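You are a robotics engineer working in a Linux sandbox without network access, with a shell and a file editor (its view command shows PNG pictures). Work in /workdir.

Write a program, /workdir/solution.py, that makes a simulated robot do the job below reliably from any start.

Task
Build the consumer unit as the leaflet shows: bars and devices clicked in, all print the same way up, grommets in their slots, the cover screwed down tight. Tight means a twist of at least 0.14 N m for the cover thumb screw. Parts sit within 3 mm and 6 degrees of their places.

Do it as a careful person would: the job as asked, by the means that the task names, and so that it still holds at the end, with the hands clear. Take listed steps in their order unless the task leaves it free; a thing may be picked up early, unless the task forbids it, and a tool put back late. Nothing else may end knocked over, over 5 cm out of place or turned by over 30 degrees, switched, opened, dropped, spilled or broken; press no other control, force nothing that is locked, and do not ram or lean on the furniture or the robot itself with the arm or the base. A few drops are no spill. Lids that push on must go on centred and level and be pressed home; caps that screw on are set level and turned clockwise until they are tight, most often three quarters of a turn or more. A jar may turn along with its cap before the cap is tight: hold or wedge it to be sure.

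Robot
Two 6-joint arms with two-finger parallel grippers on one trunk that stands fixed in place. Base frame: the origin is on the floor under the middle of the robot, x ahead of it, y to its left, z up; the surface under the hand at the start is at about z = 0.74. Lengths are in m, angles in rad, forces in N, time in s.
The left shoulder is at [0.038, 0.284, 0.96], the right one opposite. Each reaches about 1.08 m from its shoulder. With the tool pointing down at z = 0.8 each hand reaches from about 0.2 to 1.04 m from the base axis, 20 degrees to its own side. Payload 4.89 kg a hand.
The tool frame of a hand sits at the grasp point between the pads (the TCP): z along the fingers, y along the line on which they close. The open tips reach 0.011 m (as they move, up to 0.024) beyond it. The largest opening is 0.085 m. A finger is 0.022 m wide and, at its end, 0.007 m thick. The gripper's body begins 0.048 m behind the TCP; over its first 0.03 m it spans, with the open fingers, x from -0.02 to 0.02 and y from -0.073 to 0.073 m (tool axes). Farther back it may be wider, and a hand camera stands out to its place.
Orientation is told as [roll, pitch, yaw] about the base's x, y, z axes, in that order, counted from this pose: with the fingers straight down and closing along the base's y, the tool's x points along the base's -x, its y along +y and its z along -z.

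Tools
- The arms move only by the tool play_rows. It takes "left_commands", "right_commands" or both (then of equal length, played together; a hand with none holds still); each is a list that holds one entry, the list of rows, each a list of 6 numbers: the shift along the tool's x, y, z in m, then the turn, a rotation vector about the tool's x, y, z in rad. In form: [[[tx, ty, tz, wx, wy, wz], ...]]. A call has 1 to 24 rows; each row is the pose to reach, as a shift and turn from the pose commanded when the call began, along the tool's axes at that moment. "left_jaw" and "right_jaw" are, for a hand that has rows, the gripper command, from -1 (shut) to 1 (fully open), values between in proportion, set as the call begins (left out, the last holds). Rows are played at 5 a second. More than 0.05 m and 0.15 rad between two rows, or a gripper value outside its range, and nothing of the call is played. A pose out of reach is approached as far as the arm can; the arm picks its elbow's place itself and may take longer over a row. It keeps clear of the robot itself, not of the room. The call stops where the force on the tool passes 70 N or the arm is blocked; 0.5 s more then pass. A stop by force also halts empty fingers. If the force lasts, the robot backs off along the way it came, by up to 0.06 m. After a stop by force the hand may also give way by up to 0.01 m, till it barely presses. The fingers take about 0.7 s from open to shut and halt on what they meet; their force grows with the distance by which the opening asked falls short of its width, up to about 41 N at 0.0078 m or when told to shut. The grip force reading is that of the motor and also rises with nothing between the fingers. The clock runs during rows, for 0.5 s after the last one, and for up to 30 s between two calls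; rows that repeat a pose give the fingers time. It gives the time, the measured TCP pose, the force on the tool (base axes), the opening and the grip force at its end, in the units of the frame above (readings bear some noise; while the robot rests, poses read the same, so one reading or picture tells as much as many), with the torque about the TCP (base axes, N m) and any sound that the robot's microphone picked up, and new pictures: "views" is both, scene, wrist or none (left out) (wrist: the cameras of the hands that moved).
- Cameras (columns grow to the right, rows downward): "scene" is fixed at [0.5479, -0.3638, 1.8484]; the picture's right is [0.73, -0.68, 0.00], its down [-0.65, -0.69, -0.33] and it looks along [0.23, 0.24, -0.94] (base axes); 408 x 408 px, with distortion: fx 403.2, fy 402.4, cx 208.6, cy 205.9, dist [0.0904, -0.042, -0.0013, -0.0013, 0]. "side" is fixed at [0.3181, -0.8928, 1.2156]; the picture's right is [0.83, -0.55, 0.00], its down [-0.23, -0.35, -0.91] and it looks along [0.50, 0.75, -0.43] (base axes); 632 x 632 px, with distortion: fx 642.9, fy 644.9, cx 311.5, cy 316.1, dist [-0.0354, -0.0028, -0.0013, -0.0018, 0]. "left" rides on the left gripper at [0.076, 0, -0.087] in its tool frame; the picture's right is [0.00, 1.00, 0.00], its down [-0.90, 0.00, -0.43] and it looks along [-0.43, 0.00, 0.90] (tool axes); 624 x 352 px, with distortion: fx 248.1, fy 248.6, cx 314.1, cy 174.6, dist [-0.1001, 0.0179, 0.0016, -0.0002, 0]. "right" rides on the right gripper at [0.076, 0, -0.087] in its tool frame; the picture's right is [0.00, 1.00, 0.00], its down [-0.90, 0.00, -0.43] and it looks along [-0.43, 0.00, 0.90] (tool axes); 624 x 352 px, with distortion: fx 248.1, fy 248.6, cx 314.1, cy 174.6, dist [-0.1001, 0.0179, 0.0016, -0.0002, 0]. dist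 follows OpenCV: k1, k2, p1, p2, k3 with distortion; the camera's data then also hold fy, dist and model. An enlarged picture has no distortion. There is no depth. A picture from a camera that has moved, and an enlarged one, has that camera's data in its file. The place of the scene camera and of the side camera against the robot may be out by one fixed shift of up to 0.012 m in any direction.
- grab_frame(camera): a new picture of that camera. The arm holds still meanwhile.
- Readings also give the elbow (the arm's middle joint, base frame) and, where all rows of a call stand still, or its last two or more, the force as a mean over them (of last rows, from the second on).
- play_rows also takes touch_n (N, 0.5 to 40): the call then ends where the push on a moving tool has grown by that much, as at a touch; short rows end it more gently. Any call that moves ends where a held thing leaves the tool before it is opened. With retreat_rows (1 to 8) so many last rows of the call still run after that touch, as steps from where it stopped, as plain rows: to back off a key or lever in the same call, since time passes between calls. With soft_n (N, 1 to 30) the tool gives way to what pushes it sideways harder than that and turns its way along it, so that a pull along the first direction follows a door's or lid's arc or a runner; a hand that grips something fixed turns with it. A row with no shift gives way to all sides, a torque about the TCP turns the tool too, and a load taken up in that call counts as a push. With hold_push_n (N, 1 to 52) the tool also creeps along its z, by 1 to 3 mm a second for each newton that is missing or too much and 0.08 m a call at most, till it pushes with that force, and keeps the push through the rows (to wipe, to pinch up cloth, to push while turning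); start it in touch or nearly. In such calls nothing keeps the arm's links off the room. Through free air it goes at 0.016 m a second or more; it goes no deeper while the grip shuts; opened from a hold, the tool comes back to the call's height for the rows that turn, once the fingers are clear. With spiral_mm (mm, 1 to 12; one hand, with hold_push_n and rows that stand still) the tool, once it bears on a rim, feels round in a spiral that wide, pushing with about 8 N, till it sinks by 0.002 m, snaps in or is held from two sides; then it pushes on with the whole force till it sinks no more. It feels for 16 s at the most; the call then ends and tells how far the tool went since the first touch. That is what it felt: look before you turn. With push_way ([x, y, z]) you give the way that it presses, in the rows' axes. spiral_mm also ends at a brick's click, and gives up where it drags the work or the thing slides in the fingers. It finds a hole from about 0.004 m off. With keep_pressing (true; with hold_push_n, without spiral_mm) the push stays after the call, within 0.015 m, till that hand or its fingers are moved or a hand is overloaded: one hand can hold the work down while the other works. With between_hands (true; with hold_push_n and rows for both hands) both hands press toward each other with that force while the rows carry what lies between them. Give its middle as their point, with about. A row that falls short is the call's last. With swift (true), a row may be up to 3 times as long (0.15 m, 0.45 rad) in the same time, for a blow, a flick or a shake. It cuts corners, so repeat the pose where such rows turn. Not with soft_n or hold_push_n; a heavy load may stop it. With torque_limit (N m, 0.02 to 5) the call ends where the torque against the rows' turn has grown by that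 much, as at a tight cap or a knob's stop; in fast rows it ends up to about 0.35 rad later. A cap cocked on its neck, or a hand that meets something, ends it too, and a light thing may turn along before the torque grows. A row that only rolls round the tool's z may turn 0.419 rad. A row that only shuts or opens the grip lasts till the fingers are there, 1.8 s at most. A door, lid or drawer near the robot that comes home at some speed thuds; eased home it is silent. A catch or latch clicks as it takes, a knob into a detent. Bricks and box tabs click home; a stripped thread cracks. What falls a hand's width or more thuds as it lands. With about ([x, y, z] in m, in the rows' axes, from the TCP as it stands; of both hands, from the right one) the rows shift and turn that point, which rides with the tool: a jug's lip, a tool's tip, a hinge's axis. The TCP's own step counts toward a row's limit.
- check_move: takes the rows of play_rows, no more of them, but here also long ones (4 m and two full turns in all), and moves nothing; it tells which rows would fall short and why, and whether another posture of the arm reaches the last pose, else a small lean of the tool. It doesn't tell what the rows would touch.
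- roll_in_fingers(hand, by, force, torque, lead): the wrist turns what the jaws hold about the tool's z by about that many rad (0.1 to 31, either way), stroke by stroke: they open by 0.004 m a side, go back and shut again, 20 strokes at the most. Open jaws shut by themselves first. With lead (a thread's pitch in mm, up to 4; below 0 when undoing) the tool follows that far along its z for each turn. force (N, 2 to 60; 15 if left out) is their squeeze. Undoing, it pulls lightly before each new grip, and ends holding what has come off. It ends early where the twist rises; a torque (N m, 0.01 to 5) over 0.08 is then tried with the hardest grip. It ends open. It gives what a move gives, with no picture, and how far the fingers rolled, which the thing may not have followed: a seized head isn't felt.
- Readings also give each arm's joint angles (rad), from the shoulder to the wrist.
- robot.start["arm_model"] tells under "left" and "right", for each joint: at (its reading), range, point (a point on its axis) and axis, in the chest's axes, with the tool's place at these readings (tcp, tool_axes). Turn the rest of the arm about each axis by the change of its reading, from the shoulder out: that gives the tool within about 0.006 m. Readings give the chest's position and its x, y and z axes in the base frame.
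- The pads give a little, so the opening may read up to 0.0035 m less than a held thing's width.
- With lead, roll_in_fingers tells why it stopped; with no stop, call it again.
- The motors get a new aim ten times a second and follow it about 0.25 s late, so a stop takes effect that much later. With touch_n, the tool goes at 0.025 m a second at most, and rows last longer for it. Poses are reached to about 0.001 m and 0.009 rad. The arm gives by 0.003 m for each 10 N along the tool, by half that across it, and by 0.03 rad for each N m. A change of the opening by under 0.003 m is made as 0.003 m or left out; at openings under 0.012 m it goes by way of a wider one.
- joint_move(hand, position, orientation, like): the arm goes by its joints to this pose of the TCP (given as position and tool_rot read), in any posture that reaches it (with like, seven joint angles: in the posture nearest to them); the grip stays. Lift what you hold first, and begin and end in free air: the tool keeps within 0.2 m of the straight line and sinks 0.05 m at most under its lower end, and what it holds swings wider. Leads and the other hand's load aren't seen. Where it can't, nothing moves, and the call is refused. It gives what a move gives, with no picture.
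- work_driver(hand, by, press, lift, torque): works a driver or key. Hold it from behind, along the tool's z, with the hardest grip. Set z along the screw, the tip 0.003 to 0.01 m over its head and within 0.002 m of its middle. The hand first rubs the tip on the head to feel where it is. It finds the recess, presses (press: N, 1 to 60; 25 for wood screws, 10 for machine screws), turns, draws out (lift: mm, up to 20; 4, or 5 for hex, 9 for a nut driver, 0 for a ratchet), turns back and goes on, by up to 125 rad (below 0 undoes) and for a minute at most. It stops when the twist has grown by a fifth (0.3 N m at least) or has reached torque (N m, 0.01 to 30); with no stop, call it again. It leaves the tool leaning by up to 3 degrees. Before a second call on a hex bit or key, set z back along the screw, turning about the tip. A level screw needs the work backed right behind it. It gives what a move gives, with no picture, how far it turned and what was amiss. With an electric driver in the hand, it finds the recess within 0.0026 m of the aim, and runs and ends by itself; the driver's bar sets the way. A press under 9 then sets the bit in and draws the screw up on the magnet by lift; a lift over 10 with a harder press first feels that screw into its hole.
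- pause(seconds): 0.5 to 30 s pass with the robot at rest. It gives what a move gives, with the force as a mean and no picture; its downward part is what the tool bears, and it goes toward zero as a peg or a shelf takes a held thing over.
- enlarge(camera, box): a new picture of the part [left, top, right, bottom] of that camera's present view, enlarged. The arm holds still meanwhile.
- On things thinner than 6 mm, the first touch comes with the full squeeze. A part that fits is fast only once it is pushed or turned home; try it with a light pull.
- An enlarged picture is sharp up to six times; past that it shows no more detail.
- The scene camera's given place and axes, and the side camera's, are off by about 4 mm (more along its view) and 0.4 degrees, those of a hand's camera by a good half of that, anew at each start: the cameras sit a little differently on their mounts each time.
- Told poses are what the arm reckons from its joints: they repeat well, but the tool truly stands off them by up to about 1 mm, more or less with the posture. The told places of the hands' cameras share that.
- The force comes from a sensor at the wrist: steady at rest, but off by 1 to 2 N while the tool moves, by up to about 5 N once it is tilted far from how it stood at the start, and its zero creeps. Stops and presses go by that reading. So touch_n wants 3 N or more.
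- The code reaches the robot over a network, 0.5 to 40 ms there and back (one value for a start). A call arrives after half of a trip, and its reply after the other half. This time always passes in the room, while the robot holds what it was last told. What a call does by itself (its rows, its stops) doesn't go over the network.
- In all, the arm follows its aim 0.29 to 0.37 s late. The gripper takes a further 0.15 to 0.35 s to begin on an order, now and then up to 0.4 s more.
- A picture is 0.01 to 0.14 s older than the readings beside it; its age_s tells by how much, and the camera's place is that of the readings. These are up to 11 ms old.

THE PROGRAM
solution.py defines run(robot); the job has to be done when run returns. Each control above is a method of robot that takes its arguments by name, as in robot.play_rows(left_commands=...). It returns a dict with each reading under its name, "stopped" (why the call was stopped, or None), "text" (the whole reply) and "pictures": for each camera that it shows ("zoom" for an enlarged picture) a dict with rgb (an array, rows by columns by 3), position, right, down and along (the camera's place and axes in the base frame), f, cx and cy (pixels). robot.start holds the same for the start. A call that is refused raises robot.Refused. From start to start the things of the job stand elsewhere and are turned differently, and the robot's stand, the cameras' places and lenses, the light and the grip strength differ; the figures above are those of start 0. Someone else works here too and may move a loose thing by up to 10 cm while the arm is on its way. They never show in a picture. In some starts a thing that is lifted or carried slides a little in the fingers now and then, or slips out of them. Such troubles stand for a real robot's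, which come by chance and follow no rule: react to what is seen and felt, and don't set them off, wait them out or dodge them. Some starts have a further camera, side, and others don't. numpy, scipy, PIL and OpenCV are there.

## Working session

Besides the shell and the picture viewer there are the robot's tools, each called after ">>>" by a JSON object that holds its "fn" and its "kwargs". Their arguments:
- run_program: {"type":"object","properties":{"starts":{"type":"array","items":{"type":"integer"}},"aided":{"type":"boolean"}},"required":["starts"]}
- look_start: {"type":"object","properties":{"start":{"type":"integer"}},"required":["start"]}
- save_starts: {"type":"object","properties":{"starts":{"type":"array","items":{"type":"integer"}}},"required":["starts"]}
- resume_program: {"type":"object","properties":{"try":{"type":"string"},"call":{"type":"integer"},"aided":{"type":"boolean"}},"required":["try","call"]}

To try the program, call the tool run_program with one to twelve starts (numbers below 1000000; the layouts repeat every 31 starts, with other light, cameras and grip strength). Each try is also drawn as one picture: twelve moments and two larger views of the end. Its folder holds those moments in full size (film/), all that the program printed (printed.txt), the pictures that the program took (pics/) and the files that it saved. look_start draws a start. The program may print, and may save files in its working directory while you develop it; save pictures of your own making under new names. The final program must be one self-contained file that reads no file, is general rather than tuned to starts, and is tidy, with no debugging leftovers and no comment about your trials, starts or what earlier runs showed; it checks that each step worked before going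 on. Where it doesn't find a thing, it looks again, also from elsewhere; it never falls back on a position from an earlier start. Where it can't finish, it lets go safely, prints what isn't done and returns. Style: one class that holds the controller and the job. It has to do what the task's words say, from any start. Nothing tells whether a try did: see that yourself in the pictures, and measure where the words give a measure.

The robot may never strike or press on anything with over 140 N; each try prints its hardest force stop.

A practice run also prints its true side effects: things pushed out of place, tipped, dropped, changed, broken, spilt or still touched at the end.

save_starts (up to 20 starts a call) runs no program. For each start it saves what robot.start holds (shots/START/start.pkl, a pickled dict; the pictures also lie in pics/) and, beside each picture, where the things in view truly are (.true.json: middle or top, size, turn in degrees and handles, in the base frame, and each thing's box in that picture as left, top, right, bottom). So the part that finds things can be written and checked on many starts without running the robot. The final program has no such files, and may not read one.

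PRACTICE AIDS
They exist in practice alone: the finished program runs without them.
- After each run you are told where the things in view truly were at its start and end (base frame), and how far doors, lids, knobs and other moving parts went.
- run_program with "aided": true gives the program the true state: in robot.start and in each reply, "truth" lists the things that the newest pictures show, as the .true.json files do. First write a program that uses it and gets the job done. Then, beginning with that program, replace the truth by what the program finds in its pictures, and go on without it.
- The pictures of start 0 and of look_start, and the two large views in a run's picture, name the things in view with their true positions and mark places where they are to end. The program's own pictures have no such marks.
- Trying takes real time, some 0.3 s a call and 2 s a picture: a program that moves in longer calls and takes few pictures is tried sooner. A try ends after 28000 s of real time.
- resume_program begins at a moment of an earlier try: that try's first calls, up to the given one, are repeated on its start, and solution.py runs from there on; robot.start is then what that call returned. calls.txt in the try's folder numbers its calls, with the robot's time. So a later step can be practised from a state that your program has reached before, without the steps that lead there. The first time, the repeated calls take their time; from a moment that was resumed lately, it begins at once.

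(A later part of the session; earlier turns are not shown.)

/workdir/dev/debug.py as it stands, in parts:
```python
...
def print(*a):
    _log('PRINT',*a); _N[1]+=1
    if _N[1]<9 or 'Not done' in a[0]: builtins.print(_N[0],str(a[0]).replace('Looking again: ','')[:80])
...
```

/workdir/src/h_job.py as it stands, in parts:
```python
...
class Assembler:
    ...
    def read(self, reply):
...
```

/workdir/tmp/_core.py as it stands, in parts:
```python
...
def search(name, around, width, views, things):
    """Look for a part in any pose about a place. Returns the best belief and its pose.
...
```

>>> {"fn": "run_program", "kwargs": {"starts": [2,7,31,32,36,37,40,42,43,44], "aided": true}}

```text
start 2: the program ran to its end; ended at 5396 s after 2630 calls; force stops 0; side effects: cu screw1 on the floor; picture: runs/020_start2/film.png
truly, at the start (base frame, m): consumer unit case middle [0.889, 0.117, 0.767], turned -92.0 degrees; cable entry grommet middle [0.713, 0.47, 0.754], turned -71.0 degrees; cable entry grommet middle [0.703, 0.102, 0.754], turned 68.0 degrees; cable entry grommet middle [0.73, 0.561, 0.754], turned -116.0 degrees; consumer unit cover middle [0.919, 0.465, 0.751], turned -75.0 degrees; main isolator middle [1.076, -0.333, 0.758], turned 13.0 degrees; residual current device middle [0.709, -0.003, 0.758], turned -160.0 degrees; red plug-on breaker middle [0.92, -0.112, 0.777], turned -81.0 degrees; yellow plug-on breaker middle [0.832, -0.276, 0.777], turned -102.0 degrees; blue plug-on breaker middle [0.852, -0.045, 0.777], turned -91.0 degrees; blue plug-on breaker middle [0.824, -0.195, 0.777], turned -90.0 degrees; green plug-on breaker middle [0.924, -0.224, 0.777], turned -97.0 degrees; green plug-on breaker middle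 [0.82, -0.135, 0.777], turned -90.0 degrees; grey way blank middle [0.71, -0.131, 0.749], turned 30.0 degrees; grey way blank middle [1.019, -0.229, 0.749], turned -32.0 degrees; blue neutral bar middle [0.731, -0.232, 0.747], turned -72.0 degrees
truly, at the end (base frame, m): consumer unit case middle [0.82, 0.032, 0.767], turned -91.0 degrees; cable entry grommet middle [0.734, 0.095, 0.78], turned -91.0 degrees; cable entry grommet middle [0.73, -0.025, 0.78], turned -92.0 degrees; cable entry grommet middle [0.732, 0.035, 0.78], turned -92.0 degrees; consumer unit cover middle [0.821, 0.033, 0.797], turned -91.0 degrees; main isolator middle [0.822, 0.122, 0.783], turned -91.0 degrees; residual current device middle [0.822, 0.086, 0.783], turned -92.0 degrees; red plug-on breaker middle [0.821, 0.059, 0.783], turned -92.0 degrees; yellow plug-on breaker middle [0.82, 0.041, 0.783], turned -91.0 degrees; blue plug-on breaker middle [0.82, 0.023, 0.783], turned -92.0 degrees; blue plug-on breaker middle [0.82, 0.005, 0.783], turned -91.0 degrees; green plug-on breaker middle [0.819, -0.013, 0.783], turned -91.0 degrees; green plug-on breaker middle [0.819, -0.031, 0.783], turned -91.0 degrees; grey way blank middle [0.818, -0.049, 0.779], turned -91.0 degrees; grey way blank middle [0.818, -0.067, 0.779], turned -91.0 degrees; blue neutral bar middle [0.883, 0.081, 0.775], turned 89.0 degrees
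270 the RCD slipped in the fingers.
365 the red breaker slipped in the fingers.
479 the blue breaker slipped in the fingers.
520 the top of the blue breaker cannot be reached.
561 the top of the blue breaker cannot be reached.
593 the top of the blue breaker cannot be reached.
633 there was no way to take the blue breaker.
719 the green breaker slipped in the fingers.
2626 Not done: the screw and all that follows it.
seated 17 troubles 45 real 6019

start 7: the program ran to its end; ended at 5104 s after 2458 calls; force stops 0; side effects: cu screw1 on the floor; picture: runs/020_start7/film.png
truly, at the start (base frame, m): consumer unit case middle [0.861, -0.006, 0.767], turned -87.0 degrees; cable entry grommet middle [0.658, 0.192, 0.754], turned -138.0 degrees; cable entry grommet middle [0.637, -0.178, 0.754], turned 45.0 degrees; cable entry grommet middle [0.671, 0.262, 0.754], turned 110.0 degrees; consumer unit cover middle [0.865, 0.325, 0.751], turned -96.0 degrees; main isolator middle [0.998, -0.483, 0.758], turned -120.0 degrees; residual current device middle [0.611, -0.286, 0.758], turned 24.0 degrees; red plug-on breaker middle [0.872, -0.279, 0.777], turned -85.0 degrees; yellow plug-on breaker middle [0.838, -0.451, 0.777], turned -111.0 degrees; blue plug-on breaker middle [0.932, -0.191, 0.777], turned -110.0 degrees; blue plug-on breaker middle [0.745, -0.345, 0.777], turned -73.0 degrees; green plug-on breaker middle [0.852, -0.354, 0.777], turned -79.0 degrees; green plug-on breaker middle [0.766, -0.291, 0.777], turned -89.0 degrees; grey way blank middle [0.664, -0.509, 0.749], turned 31.0 degrees; grey way blank middle [0.726, -0.204, 0.749], turned 85.0 degrees; blue neutral bar middle [0.623, 0.082, 0.747], turned -68.0 degrees
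truly, at the end (base frame, m): consumer unit case middle [0.834, -0.023, 0.767], turned -87.0 degrees; cable entry grommet middle [0.748, -0.087, 0.78], turned 93.0 degrees; cable entry grommet middle [0.745, -0.026, 0.78], turned 92.0 degrees; cable entry grommet middle [0.742, 0.034, 0.78], turned 93.0 degrees; consumer unit cover middle [0.834, -0.022, 0.797], turned -87.0 degrees; main isolator middle [0.83, 0.067, 0.783], turned -87.0 degrees; residual current device middle [0.831, 0.031, 0.783], turned -87.0 degrees; red plug-on breaker middle [0.833, 0.004, 0.783], turned -87.0 degrees; yellow plug-on breaker middle [0.834, -0.014, 0.783], turned -87.0 degrees; blue plug-on breaker middle [0.835, -0.05, 0.783], turned -87.0 degrees; blue plug-on breaker middle [0.834, -0.032, 0.783], turned -87.0 degrees; green plug-on breaker middle [0.837, -0.086, 0.783], turned -87.0 degrees; green plug-on breaker middle [0.836, -0.068, 0.783], turned -87.0 degrees; grey way blank middle [0.838, -0.103, 0.779], turned -87.0 degrees; grey way blank middle [0.839, -0.121, 0.779], turned -87.0 degrees; blue neutral bar middle [0.894, 0.03, 0.775], turned 93.0 degrees
44 the blue bar slipped in the fingers.
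146 the green bar slipped in the fingers.
441 the yellow breaker slipped in the fingers.
585 the green breaker slipped in the fingers.
710 the screw slipped in the fingers.
784 the cover slipped in the fingers.
825 the top of the cover cannot be reached.
884 the top of the cover cannot be reached.
2452 Not done: the screw and all that follows it.
seated 17 troubles 43 real 5899

start 31: the program ran to its end; ended at 3358 s after 1678 calls; force stops 0; side effects: none; picture: runs/020_start31/film.png
truly, at the start (base frame, m): consumer unit case middle [0.846, -0.007, 0.767], turned -90.0 degrees; cable entry grommet middle [0.68, 0.428, 0.754], turned -22.0 degrees; cable entry grommet middle [0.671, 0.288, 0.754], turned 132.0 degrees; cable entry grommet middle [0.612, 0.06, 0.754], turned -50.0 degrees; consumer unit cover middle [0.841, 0.303, 0.751], turned -106.0 degrees; main isolator middle [1.0, -0.438, 0.758], turned -128.0 degrees; residual current device middle [0.64, -0.264, 0.758], turned 28.0 degrees; red plug-on breaker middle [0.949, -0.314, 0.777], turned -81.0 degrees; yellow plug-on breaker middle [0.822, -0.392, 0.777], turned -84.0 degrees; blue plug-on breaker middle [0.8, -0.225, 0.777], turned -90.0 degrees; blue plug-on breaker middle [0.763, -0.326, 0.777], turned -97.0 degrees; green plug-on breaker middle [0.927, -0.253, 0.777], turned -71.0 degrees; green plug-on breaker middle [0.791, -0.277, 0.777], turned -88.0 degrees; grey way blank middle [0.672, -0.123, 0.749], turned 4.0 degrees; grey way blank middle [0.763, -0.53, 0.749], turned 18.0 degrees; blue neutral bar middle [0.711, -0.421, 0.747], turned -179.0 degrees
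truly, at the end (base frame, m): consumer unit case middle [0.829, -0.009, 0.767], turned -89.0 degrees; cable entry grommet middle [0.74, 0.05, 0.78], turned 91.0 degrees; cable entry grommet middle [0.742, -0.07, 0.78], turned -89.0 degrees; cable entry grommet middle [0.741, -0.01, 0.78], turned -89.0 degrees; consumer unit cover middle [0.829, -0.009, 0.797], turned -89.0 degrees; main isolator middle [0.828, 0.081, 0.783], turned -89.0 degrees; residual current device middle [0.829, 0.045, 0.783], turned -89.0 degrees; red plug-on breaker middle [0.829, 0.018, 0.783], turned -89.0 degrees; yellow plug-on breaker middle [0.829, 0.0, 0.783], turned -89.0 degrees; blue plug-on breaker middle [0.83, -0.036, 0.783], turned -89.0 degrees; blue plug-on breaker middle [0.829, -0.018, 0.783], turned -89.0 degrees; green plug-on breaker middle [0.83, -0.072, 0.783], turned -89.0 degrees; green plug-on breaker middle [0.83, -0.054, 0.783], turned -89.0 degrees; grey way blank middle [0.83, -0.108, 0.779], turned -89.0 degrees; grey way blank middle [0.83, -0.09, 0.779], turned -89.0 degrees; blue neutral bar middle [0.891, 0.042, 0.775], turned -89.0 degrees
89 the green bar slipped in the fingers.
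199 the grommet slipped in the fingers.
286 the grommet slipped in the fingers.
331 the grommet slipped in the fingers.
425 the isolator is not where it was.
602 the blue breaker slipped in the fingers.
680 the blue breaker is not home in its seat.
839 the screw slipped in the fingers.
1674 Not done: the cover and all that follows it.
seated 15 troubles 29 real 4171

start 32: the program ran to its end; ended at 2889 s after 1474 calls; force stops 0; side effects: cu screw1 on the floor; picture: runs/020_start32/film.png
truly, at the start (base frame, m): consumer unit case middle [0.85, 0.03, 0.767], turned -90.0 degrees; cable entry grommet middle [0.761, 0.217, 0.754], turned -100.0 degrees; cable entry grommet middle [0.733, 0.398, 0.754], turned -148.0 degrees; cable entry grommet middle [0.62, 0.344, 0.754], turned 51.0 degrees; consumer unit cover middle [0.914, 0.376, 0.751], turned -84.0 degrees; main isolator middle [1.014, -0.298, 0.758], turned 94.0 degrees; residual current device middle [0.639, -0.04, 0.758], turned 2.0 degrees; red plug-on breaker middle [0.923, -0.194, 0.777], turned -106.0 degrees; yellow plug-on breaker middle [0.721, -0.381, 0.777], turned -109.0 degrees; blue plug-on breaker middle [0.904, -0.141, 0.777], turned -95.0 degrees; blue plug-on breaker middle [0.789, -0.298, 0.777], turned -93.0 degrees; green plug-on breaker middle [0.913, -0.29, 0.777], turned -105.0 degrees; green plug-on breaker middle [0.8, -0.151, 0.777], turned -79.0 degrees; grey way blank middle [0.826, -0.453, 0.749], turned 73.0 degrees; grey way blank middle [0.646, -0.293, 0.749], turned -77.0 degrees; blue neutral bar middle [0.798, -0.21, 0.747], turned -166.0 degrees
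truly, at the end (base frame, m): consumer unit case middle [0.822, 0.022, 0.767], turned -90.0 degrees; cable entry grommet middle [0.733, -0.038, 0.78], turned -90.0 degrees; cable entry grommet middle [0.734, 0.023, 0.78], turned -90.0 degrees; cable entry grommet middle [0.734, 0.083, 0.78], turned 90.0 degrees; consumer unit cover middle [0.822, 0.023, 0.797], turned -90.0 degrees; main isolator middle [0.821, 0.112, 0.783], turned -90.0 degrees; residual current device middle [0.822, 0.076, 0.783], turned -90.0 degrees; red plug-on breaker middle [0.822, 0.049, 0.783], turned -90.0 degrees; yellow plug-on breaker middle [0.822, 0.031, 0.783], turned -90.0 degrees; blue plug-on breaker middle [0.822, -0.005, 0.783], turned -90.0 degrees; blue plug-on breaker middle [0.822, 0.013, 0.783], turned -90.0 degrees; green plug-on breaker middle [0.822, -0.041, 0.783], turned -90.0 degrees; green plug-on breaker middle [0.822, -0.023, 0.783], turned -90.0 degrees; grey way blank middle [0.822, -0.077, 0.779], turned -90.0 degrees; grey way blank middle [0.822, -0.059, 0.779], turned -90.0 degrees; blue neutral bar middle [0.884, 0.073, 0.775], turned -90.0 degrees
438 the blank slipped in the fingers.
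522 the cover slipped in the fingers.
610 the screw slipped in the fingers.
696 the screw slipped in the fingers.
739 the screw slipped in the fingers.
779 the screw is not found.
820 the screw is not found.
860 the screw is not found.
1470 Not done: the screw and all that follows it.
seated 17 troubles 24 real 3702

start 36: the program ran to its end; ended at 2034 s after 1000 calls; force stops 0; side effects: none; picture: runs/020_start36/film.png
truly, at the start (base frame, m): consumer unit case middle [0.855, 0.092, 0.767], turned -84.0 degrees; cable entry grommet middle [0.644, 0.516, 0.754], turned 178.0 degrees; cable entry grommet middle [0.701, 0.096, 0.754], turned -102.0 degrees; cable entry grommet middle [0.738, 0.273, 0.754], turned -40.0 degrees; consumer unit cover middle [0.87, 0.484, 0.751], turned 95.0 degrees; main isolator middle [0.993, -0.3, 0.758], turned -96.0 degrees; residual current device middle [0.734, -0.006, 0.758], turned 3.0 degrees; red plug-on breaker middle [0.885, -0.207, 0.777], turned -75.0 degrees; yellow plug-on breaker middle [0.829, -0.317, 0.777], turned -122.0 degrees; blue plug-on breaker middle [0.852, -0.098, 0.777], turned -73.0 degrees; blue plug-on breaker middle [0.766, -0.238, 0.777], turned -70.0 degrees; green plug-on breaker middle [0.878, -0.253, 0.777], turned -93.0 degrees; green plug-on breaker middle [0.767, -0.177, 0.777], turned -97.0 degrees; grey way blank middle [0.974, -0.165, 0.749], turned 84.0 degrees; grey way blank middle [0.624, -0.255, 0.749], turned -156.0 degrees; blue neutral bar middle [0.687, -0.115, 0.747], turned 41.0 degrees
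truly, at the end (base frame, m): consumer unit case middle [0.856, 0.092, 0.767], turned -84.0 degrees; cable entry grommet middle [0.762, 0.143, 0.78], turned -84.0 degrees; cable entry grommet middle [0.774, 0.024, 0.78], turned 96.0 degrees; cable entry grommet middle [0.768, 0.084, 0.78], turned -84.0 degrees; consumer unit cover middle [0.87, 0.484, 0.751], turned 95.0 degrees; main isolator middle [0.047, -0.172, 0.086], turned -54.0 degrees; residual current device middle [0.734, -0.006, 0.758], turned 11.0 degrees; red plug-on breaker middle [0.885, -0.207, 0.777], turned -75.0 degrees; yellow plug-on breaker middle [0.829, -0.317, 0.777], turned -122.0 degrees; blue plug-on breaker middle [0.852, -0.098, 0.777], turned -73.0 degrees; blue plug-on breaker middle [0.766, -0.238, 0.777], turned -70.0 degrees; green plug-on breaker middle [0.878, -0.253, 0.777], turned -93.0 degrees; green plug-on breaker middle [0.767, -0.177, 0.777], turned -97.0 degrees; grey way blank middle [0.974, -0.165, 0.749], turned 84.0 degrees; grey way blank middle [0.624, -0.255, 0.749], turned -156.0 degrees; blue neutral bar middle [0.912, 0.148, 0.775], turned 96.0 degrees
260 the isolator slipped in the fingers.
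300 the isolator is not found.
341 the isolator is not found.
382 the isolator is not found.
423 the isolator is not found.
464 the isolator is not found.
506 the isolator is not found.
546 the isolator is not found.
996 Not done: the isolator and all that follows it.
seated 5 troubles 20 real 3057

start 37: the program ran to its end; ended at 2852 s after 1351 calls; force stops 0; side effects: none; picture: runs/020_start37/film.png
truly, at the start (base frame, m): consumer unit case middle [0.903, 0.141, 0.767], turned -96.0 degrees; cable entry grommet middle [0.722, 0.555, 0.754], turned -168.0 degrees; cable entry grommet middle [0.773, 0.332, 0.754], turned 39.0 degrees; cable entry grommet middle [0.717, 0.43, 0.754], turned -137.0 degrees; consumer unit cover middle [0.905, 0.444, 0.751], turned -91.0 degrees; main isolator middle [0.728, -0.383, 0.758], turned 24.0 degrees; residual current device middle [0.834, -0.048, 0.777], turned -78.0 degrees; red plug-on breaker middle [1.008, -0.141, 0.777], turned -59.0 degrees; yellow plug-on breaker middle [0.793, -0.275, 0.777], turned -87.0 degrees; blue plug-on breaker middle [0.961, -0.07, 0.777], turned -108.0 degrees; blue plug-on breaker middle [0.819, -0.21, 0.777], turned -66.0 degrees; green plug-on breaker middle [1.048, -0.216, 0.777], turned -67.0 degrees; green plug-on breaker middle [0.813, -0.126, 0.777], turned -63.0 degrees; grey way blank middle [0.696, 0.155, 0.749], turned 90.0 degrees; grey way blank middle [0.697, -0.126, 0.749], turned 95.0 degrees; blue neutral bar middle [0.678, -0.267, 0.747], turned -43.0 degrees
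truly, at the end (base frame, m): consumer unit case middle [0.826, 0.057, 0.767], turned -96.0 degrees; cable entry grommet middle [0.738, 0.066, 0.78], turned 84.0 degrees; cable entry grommet middle [0.732, 0.007, 0.78], turned -96.0 degrees; cable entry grommet middle [0.744, 0.126, 0.78], turned -96.0 degrees; consumer unit cover middle [0.826, 0.057, 0.797], turned -96.0 degrees; main isolator middle [0.834, 0.147, 0.783], turned -96.0 degrees; residual current device middle [0.831, 0.111, 0.783], turned -95.0 degrees; red plug-on breaker middle [0.828, 0.084, 0.783], turned -95.0 degrees; yellow plug-on breaker middle [0.827, 0.066, 0.783], turned -95.0 degrees; blue plug-on breaker middle [0.823, 0.03, 0.783], turned -95.0 degrees; blue plug-on breaker middle [0.825, 0.048, 0.783], turned -95.0 degrees; green plug-on breaker middle [0.82, -0.005, 0.783], turned -95.0 degrees; green plug-on breaker middle [0.821, 0.013, 0.783], turned -96.0 degrees; grey way blank middle [0.816, -0.041, 0.779], turned -95.0 degrees; grey way blank middle [0.818, -0.023, 0.779], turned -95.0 degrees; blue neutral bar middle [0.892, 0.101, 0.775], turned 84.0 degrees
120 the green bar slipped in the fingers.
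197 the green bar slipped in the fingers.
258 the green bar slipped in the fingers.
499 the red breaker slipped in the fingers.
771 the blank slipped in the fingers.
848 the blank slipped in the fingers.
918 the screw slipped in the fingers.
963 the screw slipped in the fingers.
seated 18 troubles 13 real 3461

start 40: the program ran to its end; ended at 1997 s after 955 calls; force stops 0; side effects: none; picture: runs/020_start40/film.png
truly, at the start (base frame, m): consumer unit case middle [0.847, -0.025, 0.767], turned -81.0 degrees; cable entry grommet middle [0.687, 0.302, 0.754], turned -25.0 degrees; cable entry grommet middle [0.637, 0.415, 0.754], turned 5.0 degrees; cable entry grommet middle [0.612, 0.026, 0.754], turned -51.0 degrees; consumer unit cover middle [0.898, 0.341, 0.751], turned 89.0 degrees; main isolator middle [1.013, -0.38, 0.758], turned -72.0 degrees; residual current device middle [0.664, -0.372, 0.758], turned -12.0 degrees; red plug-on breaker middle [0.888, -0.364, 0.777], turned -95.0 degrees; yellow plug-on breaker middle [0.768, -0.437, 0.777], turned -109.0 degrees; blue plug-on breaker middle [0.847, -0.219, 0.777], turned -69.0 degrees; blue plug-on breaker middle [0.773, -0.37, 0.777], turned -86.0 degrees; green plug-on breaker middle [0.867, -0.438, 0.777], turned -72.0 degrees; green plug-on breaker middle [0.773, -0.323, 0.777], turned -95.0 degrees; grey way blank middle [0.885, -0.279, 0.773], turned -90.0 degrees; grey way blank middle [0.952, -0.555, 0.749], turned 153.0 degrees; blue neutral bar middle [0.625, -0.111, 0.747], turned 155.0 degrees
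truly, at the end (base frame, m): consumer unit case middle [0.82, -0.023, 0.767], turned -81.0 degrees; cable entry grommet middle [0.733, -0.036, 0.78], turned -81.0 degrees; cable entry grommet middle [0.724, 0.023, 0.78], turned -81.0 degrees; cable entry grommet middle [0.742, -0.095, 0.78], turned -82.0 degrees; consumer unit cover middle [0.82, -0.023, 0.797], turned -81.0 degrees; main isolator middle [0.807, 0.066, 0.783], turned -81.0 degrees; residual current device middle [0.812, 0.03, 0.783], turned -81.0 degrees; red plug-on breaker middle [0.816, 0.004, 0.783], turned -82.0 degrees; yellow plug-on breaker middle [0.819, -0.014, 0.783], turned -81.0 degrees; blue plug-on breaker middle [0.824, -0.05, 0.783], turned -81.0 degrees; blue plug-on breaker middle [0.821, -0.032, 0.783], turned -81.0 degrees; green plug-on breaker middle [0.827, -0.068, 0.783], turned -82.0 degrees; green plug-on breaker middle [0.829, -0.085, 0.783], turned -81.0 degrees; grey way blank middle [0.832, -0.103, 0.779], turned -81.0 degrees; grey way blank middle [0.835, -0.121, 0.779], turned -81.0 degrees; blue neutral bar middle [0.874, 0.036, 0.775], turned 98.0 degrees
87 the green bar slipped in the fingers.
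134 the green bar slipped in the fingers.
245 the grommet slipped in the fingers.
495 the green breaker slipped in the fingers.
680 the cover slipped in the fingers.
756 the screw slipped in the fingers.
831 the screw is not where it was.
876 the screw slipped in the fingers.
seated 18 troubles 8 real 2551

start 42: the program ran to its end; ended at 3013 s after 1523 calls; force stops 0; side effects: cu screw2 on the floor; picture: runs/020_start42/film.png
truly, at the start (base frame, m): consumer unit case middle [0.852, 0.053, 0.767], turned -94.0 degrees; cable entry grommet middle [0.693, 0.245, 0.754], turned -18.0 degrees; cable entry grommet middle [0.61, 0.223, 0.754], turned -2.0 degrees; cable entry grommet middle [0.627, 0.11, 0.754], turned 82.0 degrees; consumer unit cover middle [0.835, 0.391, 0.751], turned -91.0 degrees; main isolator middle [1.034, -0.301, 0.758], turned -70.0 degrees; residual current device middle [0.676, -0.41, 0.758], turned 157.0 degrees; red plug-on breaker middle [0.911, -0.226, 0.777], turned -75.0 degrees; yellow plug-on breaker middle [0.834, -0.346, 0.777], turned -88.0 degrees; blue plug-on breaker middle [0.883, -0.151, 0.777], turned -58.0 degrees; blue plug-on breaker middle [0.725, -0.288, 0.777], turned -64.0 degrees; green plug-on breaker middle [0.861, -0.301, 0.777], turned -75.0 degrees; green plug-on breaker middle [0.774, -0.238, 0.777], turned -89.0 degrees; grey way blank middle [0.617, -0.293, 0.749], turned 163.0 degrees; grey way blank middle [0.686, -0.027, 0.749], turned 60.0 degrees; blue neutral bar middle [0.818, -0.411, 0.747], turned 20.0 degrees
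truly, at the end (base frame, m): consumer unit case middle [0.825, 0.034, 0.767], turned -94.0 degrees; cable entry grommet middle [0.732, -0.02, 0.78], turned -94.0 degrees; cable entry grommet middle [0.74, 0.1, 0.78], turned -94.0 degrees; cable entry grommet middle [0.736, 0.041, 0.78], turned -94.0 degrees; consumer unit cover middle [0.825, 0.035, 0.797], turned -94.0 degrees; main isolator middle [0.831, 0.124, 0.783], turned -94.0 degrees; residual current device middle [0.829, 0.088, 0.783], turned -94.0 degrees; red plug-on breaker middle [0.827, 0.061, 0.783], turned -94.0 degrees; yellow plug-on breaker middle [0.825, 0.043, 0.783], turned -94.0 degrees; blue plug-on breaker middle [0.823, 0.007, 0.783], turned -94.0 degrees; blue plug-on breaker middle [0.824, 0.025, 0.783], turned -94.0 degrees; green plug-on breaker middle [0.821, -0.029, 0.783], turned -94.0 degrees; green plug-on breaker middle [0.822, -0.011, 0.783], turned -94.0 degrees; grey way blank middle [0.818, -0.065, 0.779], turned -93.0 degrees; grey way blank middle [0.819, -0.047, 0.779], turned -94.0 degrees; blue neutral bar middle [0.89, 0.08, 0.775], turned -94.0 degrees
238 the isolator is not where it was.
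398 the blue breaker slipped in the fingers.
592 the cover slipped in the fingers.
667 the screw slipped in the fingers.
752 the screw slipped in the fingers.
793 the screw is not found.
834 the screw is not found.
874 the screw is not found.
1519 Not done: the screw and all that follows it.
seated 17 troubles 25 real 3841

start 43: the program ran to its end; ended at 4115 s after 2004 calls; force stops 0; side effects: cu way9 on the floor; picture: runs/020_start43/film.png
truly, at the start (base frame, m): consumer unit case middle [0.846, 0.016, 0.767], turned -87.0 degrees; cable entry grommet middle [0.676, 0.507, 0.754], turned -173.0 degrees; cable entry grommet middle [0.637, 0.197, 0.754], turned 69.0 degrees; cable entry grommet middle [0.646, 0.066, 0.754], turned 177.0 degrees; consumer unit cover middle [0.824, 0.315, 0.751], turned -92.0 degrees; main isolator middle [1.017, -0.39, 0.758], turned 27.0 degrees; residual current device middle [0.677, -0.42, 0.758], turned 170.0 degrees; red plug-on breaker middle [0.968, -0.248, 0.777], turned -104.0 degrees; yellow plug-on breaker middle [0.718, -0.334, 0.777], turned -98.0 degrees; blue plug-on breaker middle [0.827, -0.169, 0.777], turned -68.0 degrees; blue plug-on breaker middle [0.717, -0.283, 0.777], turned -85.0 degrees; green plug-on breaker middle [1.01, -0.306, 0.777], turned -99.0 degrees; green plug-on breaker middle [0.85, -0.296, 0.777], turned -122.0 degrees; grey way blank middle [0.588, -0.23, 0.749], turned 174.0 degrees; grey way blank middle [0.794, -0.429, 0.749], turned -70.0 degrees; blue neutral bar middle [0.693, -0.149, 0.747], turned 65.0 degrees
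truly, at the end (base frame, m): consumer unit case middle [0.847, 0.016, 0.767], turned -87.0 degrees; cable entry grommet middle [0.755, 0.071, 0.78], turned -87.0 degrees; cable entry grommet middle [0.762, -0.049, 0.78], turned 93.0 degrees; cable entry grommet middle [0.759, 0.011, 0.78], turned -87.0 degrees; consumer unit cover middle [0.824, 0.315, 0.751], turned -92.0 degrees; main isolator middle [0.842, 0.106, 0.783], turned -86.0 degrees; residual current device middle [0.844, 0.07, 0.783], turned -87.0 degrees; red plug-on breaker middle [0.846, 0.043, 0.783], turned -87.0 degrees; yellow plug-on breaker middle [0.847, 0.025, 0.783], turned -87.0 degrees; blue plug-on breaker middle [0.849, -0.011, 0.783], turned -87.0 degrees; blue plug-on breaker middle [0.848, 0.007, 0.783], turned -87.0 degrees; green plug-on breaker middle [0.851, -0.047, 0.783], turned -87.0 degrees; green plug-on breaker middle [0.85, -0.029, 0.783], turned -87.0 degrees; grey way blank middle [0.327, -0.382, 0.009], turned -122.0 degrees; grey way blank middle [0.852, -0.065, 0.779], turned 93.0 degrees; blue neutral bar middle [0.906, 0.069, 0.775], turned 93.0 degrees
105 the green bar slipped in the fingers.
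168 the green bar slipped in the fingers.
255 the grommet slipped in the fingers.
331 the fingers did not get hold of the grommet.
396 the grommet slipped in the fingers.
464 there was no way to take the grommet.
572 the isolator slipped in the fingers.
639 the RCD slipped in the fingers.
2000 Not done: the blank and all that follows it.
seated 14 troubles 32 real 5070

start 44: the program ran to its end; ended at 2461 s after 1181 calls; force stops 0; side effects: none; picture: runs/020_start44/film.png
truly, at the start (base frame, m): consumer unit case middle [0.855, 0.029, 0.767], turned 83.0 degrees; cable entry grommet middle [0.696, 0.448, 0.754], turned 74.0 degrees; cable entry grommet middle [0.633, 0.22, 0.754], turned 161.0 degrees; cable entry grommet middle [0.703, 0.01, 0.754], turned -163.0 degrees; consumer unit cover middle [0.856, 0.358, 0.751], turned -93.0 degrees; main isolator middle [0.677, -0.417, 0.758], turned -13.0 degrees; residual current device middle [1.012, -0.338, 0.758], turned 5.0 degrees; red plug-on breaker middle [0.935, -0.247, 0.777], turned -78.0 degrees; yellow plug-on breaker middle [0.873, -0.341, 0.777], turned -92.0 degrees; blue plug-on breaker middle [0.763, -0.17, 0.777], turned -99.0 degrees; blue plug-on breaker middle [0.689, -0.312, 0.777], turned -55.0 degrees; green plug-on breaker middle [0.82, -0.293, 0.777], turned -100.0 degrees; green plug-on breaker middle [0.659, -0.224, 0.777], turned -55.0 degrees; grey way blank middle [0.807, -0.421, 0.749], turned -153.0 degrees; grey way blank middle [0.98, -0.497, 0.749], turned 110.0 degrees; blue neutral bar middle [0.693, -0.115, 0.747], turned 6.0 degrees
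truly, at the end (base frame, m): consumer unit case middle [0.838, 0.029, 0.767], turned 83.0 degrees; cable entry grommet middle [0.927, 0.018, 0.78], turned -97.0 degrees; cable entry grommet middle [0.919, -0.042, 0.78], turned -97.0 degrees; cable entry grommet middle [0.934, 0.077, 0.78], turned -98.0 degrees; consumer unit cover middle [0.839, 0.029, 0.797], turned 83.0 degrees; main isolator middle [0.827, -0.061, 0.783], turned 83.0 degrees; residual current device middle [0.832, -0.025, 0.783], turned 83.0 degrees; red plug-on breaker middle [0.835, 0.002, 0.783], turned 83.0 degrees; yellow plug-on breaker middle [0.837, 0.02, 0.783], turned 83.0 degrees; blue plug-on breaker middle [0.84, 0.038, 0.783], turned 82.0 degrees; blue plug-on breaker middle [0.842, 0.055, 0.783], turned 83.0 degrees; green plug-on breaker middle [0.846, 0.091, 0.783], turned 83.0 degrees; green plug-on breaker middle [0.844, 0.073, 0.783], turned 83.0 degrees; grey way blank middle [0.849, 0.109, 0.779], turned -97.0 degrees; grey way blank middle [0.851, 0.127, 0.779], turned 82.0 degrees; blue neutral bar middle [0.771, -0.013, 0.775], turned 83.0 degrees
134 the green bar slipped in the fingers.
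327 the RCD slipped in the fingers.
366 the RCD is not where it was.
498 the blue breaker slipped in the fingers.
577 the blue breaker is not where it was.
685 the green breaker slipped in the fingers.
870 the cover slipped in the fingers.
946 the screw slipped in the fingers.
seated 18 troubles 10 real 3028
```

```bash
cd /workdir; cat > dev/drops.py <<'E'
"""python3 dev/drops.py RUNGLOB [name] : where parts fell from and where they were found"""
import glob,re,sys,numpy as np
for d in sorted(glob.glob('/workdir/runs/'+sys.argv[1])):
    L=open(d+'/log.txt').read().split('\n'); out=[]
    for i,l in enumerate(L):
        m=re.search(r'PRINT Looking again: the (.*) slipped',l)
        if not m or len(sys.argv)>2 and m[1] not in sys.argv[2:]: continue
        inj=[x for x in L[i-3:i] if 'INJECT' in x]; rec=[x for x in L[i:i+3] if 'recover' in x]
        at=np.array(re.search(r'\[(.*?)\]',(inj or rec)[0])[1].split(),float)
        h=[x for x in L[i:i+30] if 'hunt' in x and m[1] in x]
        P=[np.array(p.split(),float) for p in re.findall(r"'\[(.*?)\]\[",h[0])] if h else []
        p=min(P,key=lambda p:np.linalg.norm(p[:2]-at[:2])) if P and 'True' in h[0] else None
        out.append(f"{'' if inj else '*'}{m[1][:7]} {at[0]:.0f},{at[1]:.0f},h{at[2]-740:.0f}>"+('LOST' if p is None else f"{p[0]-at[0]:.0f},{p[1]-at[1]:.0f}"+(f",z{p[2]-740:.0f}" if p[2]>790 else '')))
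    if out: print(d[-11:],'; '.join(out))
E
python3 dev/drops.py '020*'; python3 dev/drops.py '01[79]*'
```

```text
/020_start2 RCD 780,309,h136>31,8; red bre 890,145,h139>1,-1; blue br 846,-166,h134>215,20,z54; *green b 888,64,h138>83,-90,z68; green b 904,-55,h135>-16,62; *green b 887,-4,h142>-1,4; *green b 776,-324,h82>88,31; *blank 804,-140,h117>15,53; screw 730,242,h104>62,14; cover 868,229,h132>-1,-31; screw 710,219,h109>LOST
020_start31 green b 753,-446,h102>-31,29; grommet 681,-3,h127>46,-12; grommet 740,-178,h130>1,26; grommet 672,-363,h109>-14,-40; blue br 847,-76,h139>-2,37; screw 668,252,h105>LOST; cover 839,264,h112>2,-35; cover 828,-9,h151>315,183
020_start32 *blank 825,-455,h89>10,35; cover 848,190,h139>-4,-1; screw 725,458,h111>-21,8; screw 638,142,h104>9,-91; *screw 680,-90,h125>LOST
020_start36 isolato 672,-30,h117>LOST
020_start37 green b 891,-55,h120>3,-11; *green b 722,-215,h108>15,-6; green b 715,-278,h98>-48,2; red bre 906,168,h138>-5,-37; blank 688,45,h113>60,39; *blank 758,-316,h95>19,16; screw 735,-57,h105>37,124; screw 746,-135,h105>-46,-105; *cover 871,277,h126>17,87; cover 827,57,h152>-1,-1; screw 720,-219,h121>-20,-21; screw 879,-60,h156>-0,0,z61
020_start40 green b 740,-240,h101>-17,10; green b 699,-141,h106>-19,10; grommet 671,-1,h120>36,-13; green b 796,-292,h135>-24,19; cover 726,105,h143>1,-14; screw 741,76,h156>-1,1,z62; screw 673,-240,h105>-18,35
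020_start42 blue br 878,-171,h133>-98,1; cover 832,230,h126>-7,-32; screw 794,226,h138>-49,51; screw 649,79,h120>LOST
020_start43 green b 780,-285,h103>43,63; green b 669,-231,h102>51,-28; grommet 668,98,h116>-12,-19; grommet 697,31,h122>13,-4; isolato 842,106,h137>-1,1; RCD 658,-247,h118>-39,156; green b 852,-221,h134>59,20; blank 837,-237,h118>LOST
020_start44 green b 752,195,h119>11,-46; RCD 798,-492,h121>-34,-13; *blue br 690,-310,h118>11,-13; green b 639,16,h133>2,-0; cover 719,172,h141>17,-38; screw 720,-29,h135>-67,80; screw 790,148,h155>1,-3,z63
/020_start7 blue ba 672,167,h102>19,59; green b 804,-64,h118>66,18; yellow  862,1,h138>-2,3; green b 862,-152,h136>1,30; screw 645,-202,h106>13,145; cover 834,-22,h154>360,145,z80; screw 668,-73,h109>LOST
017_start10 *green b 645,-35,h100>34,-35; *red bre 867,-308,h131>-10,2
017_start14 *blue br 781,-255,h117>29,-14; *screw 695,396,h105>-23,36; *screw 868,-49,h72>-3,-6,z61
/017_start2 *grommet 775,346,h126>-8,29; *green b 888,72,h138>1,-3
/017_start3 *yellow  651,-208,h131>-4,-1; *blue br 799,-58,h131>-1,6; *blank 784,-101,h130>LOST
/017_start4 *blank 646,-105,h103>-10,34
/017_start8 *grommet 636,526,h85>-3,0; *red bre 883,-208,h122>9,-4
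019_start11 *green b 738,101,h104>-19,-43; *green b 819,-92,h135>-28,-98; *green b 710,-396,h132>4,-0; *blank 620,-293,h90>-28,17
/019_start2 *screw 684,60,h80>77,-19
/019_start3 *blank 708,-246,h104>-51,52; *blank 738,-177,h117>274,70; *screw 685,75,h105>-75,-5
019_start35 *isolato 701,-476,h110>-32,-27; *screw 742,152,h143>29,-48
019_start41 *screw 794,78,h60>LOST
```

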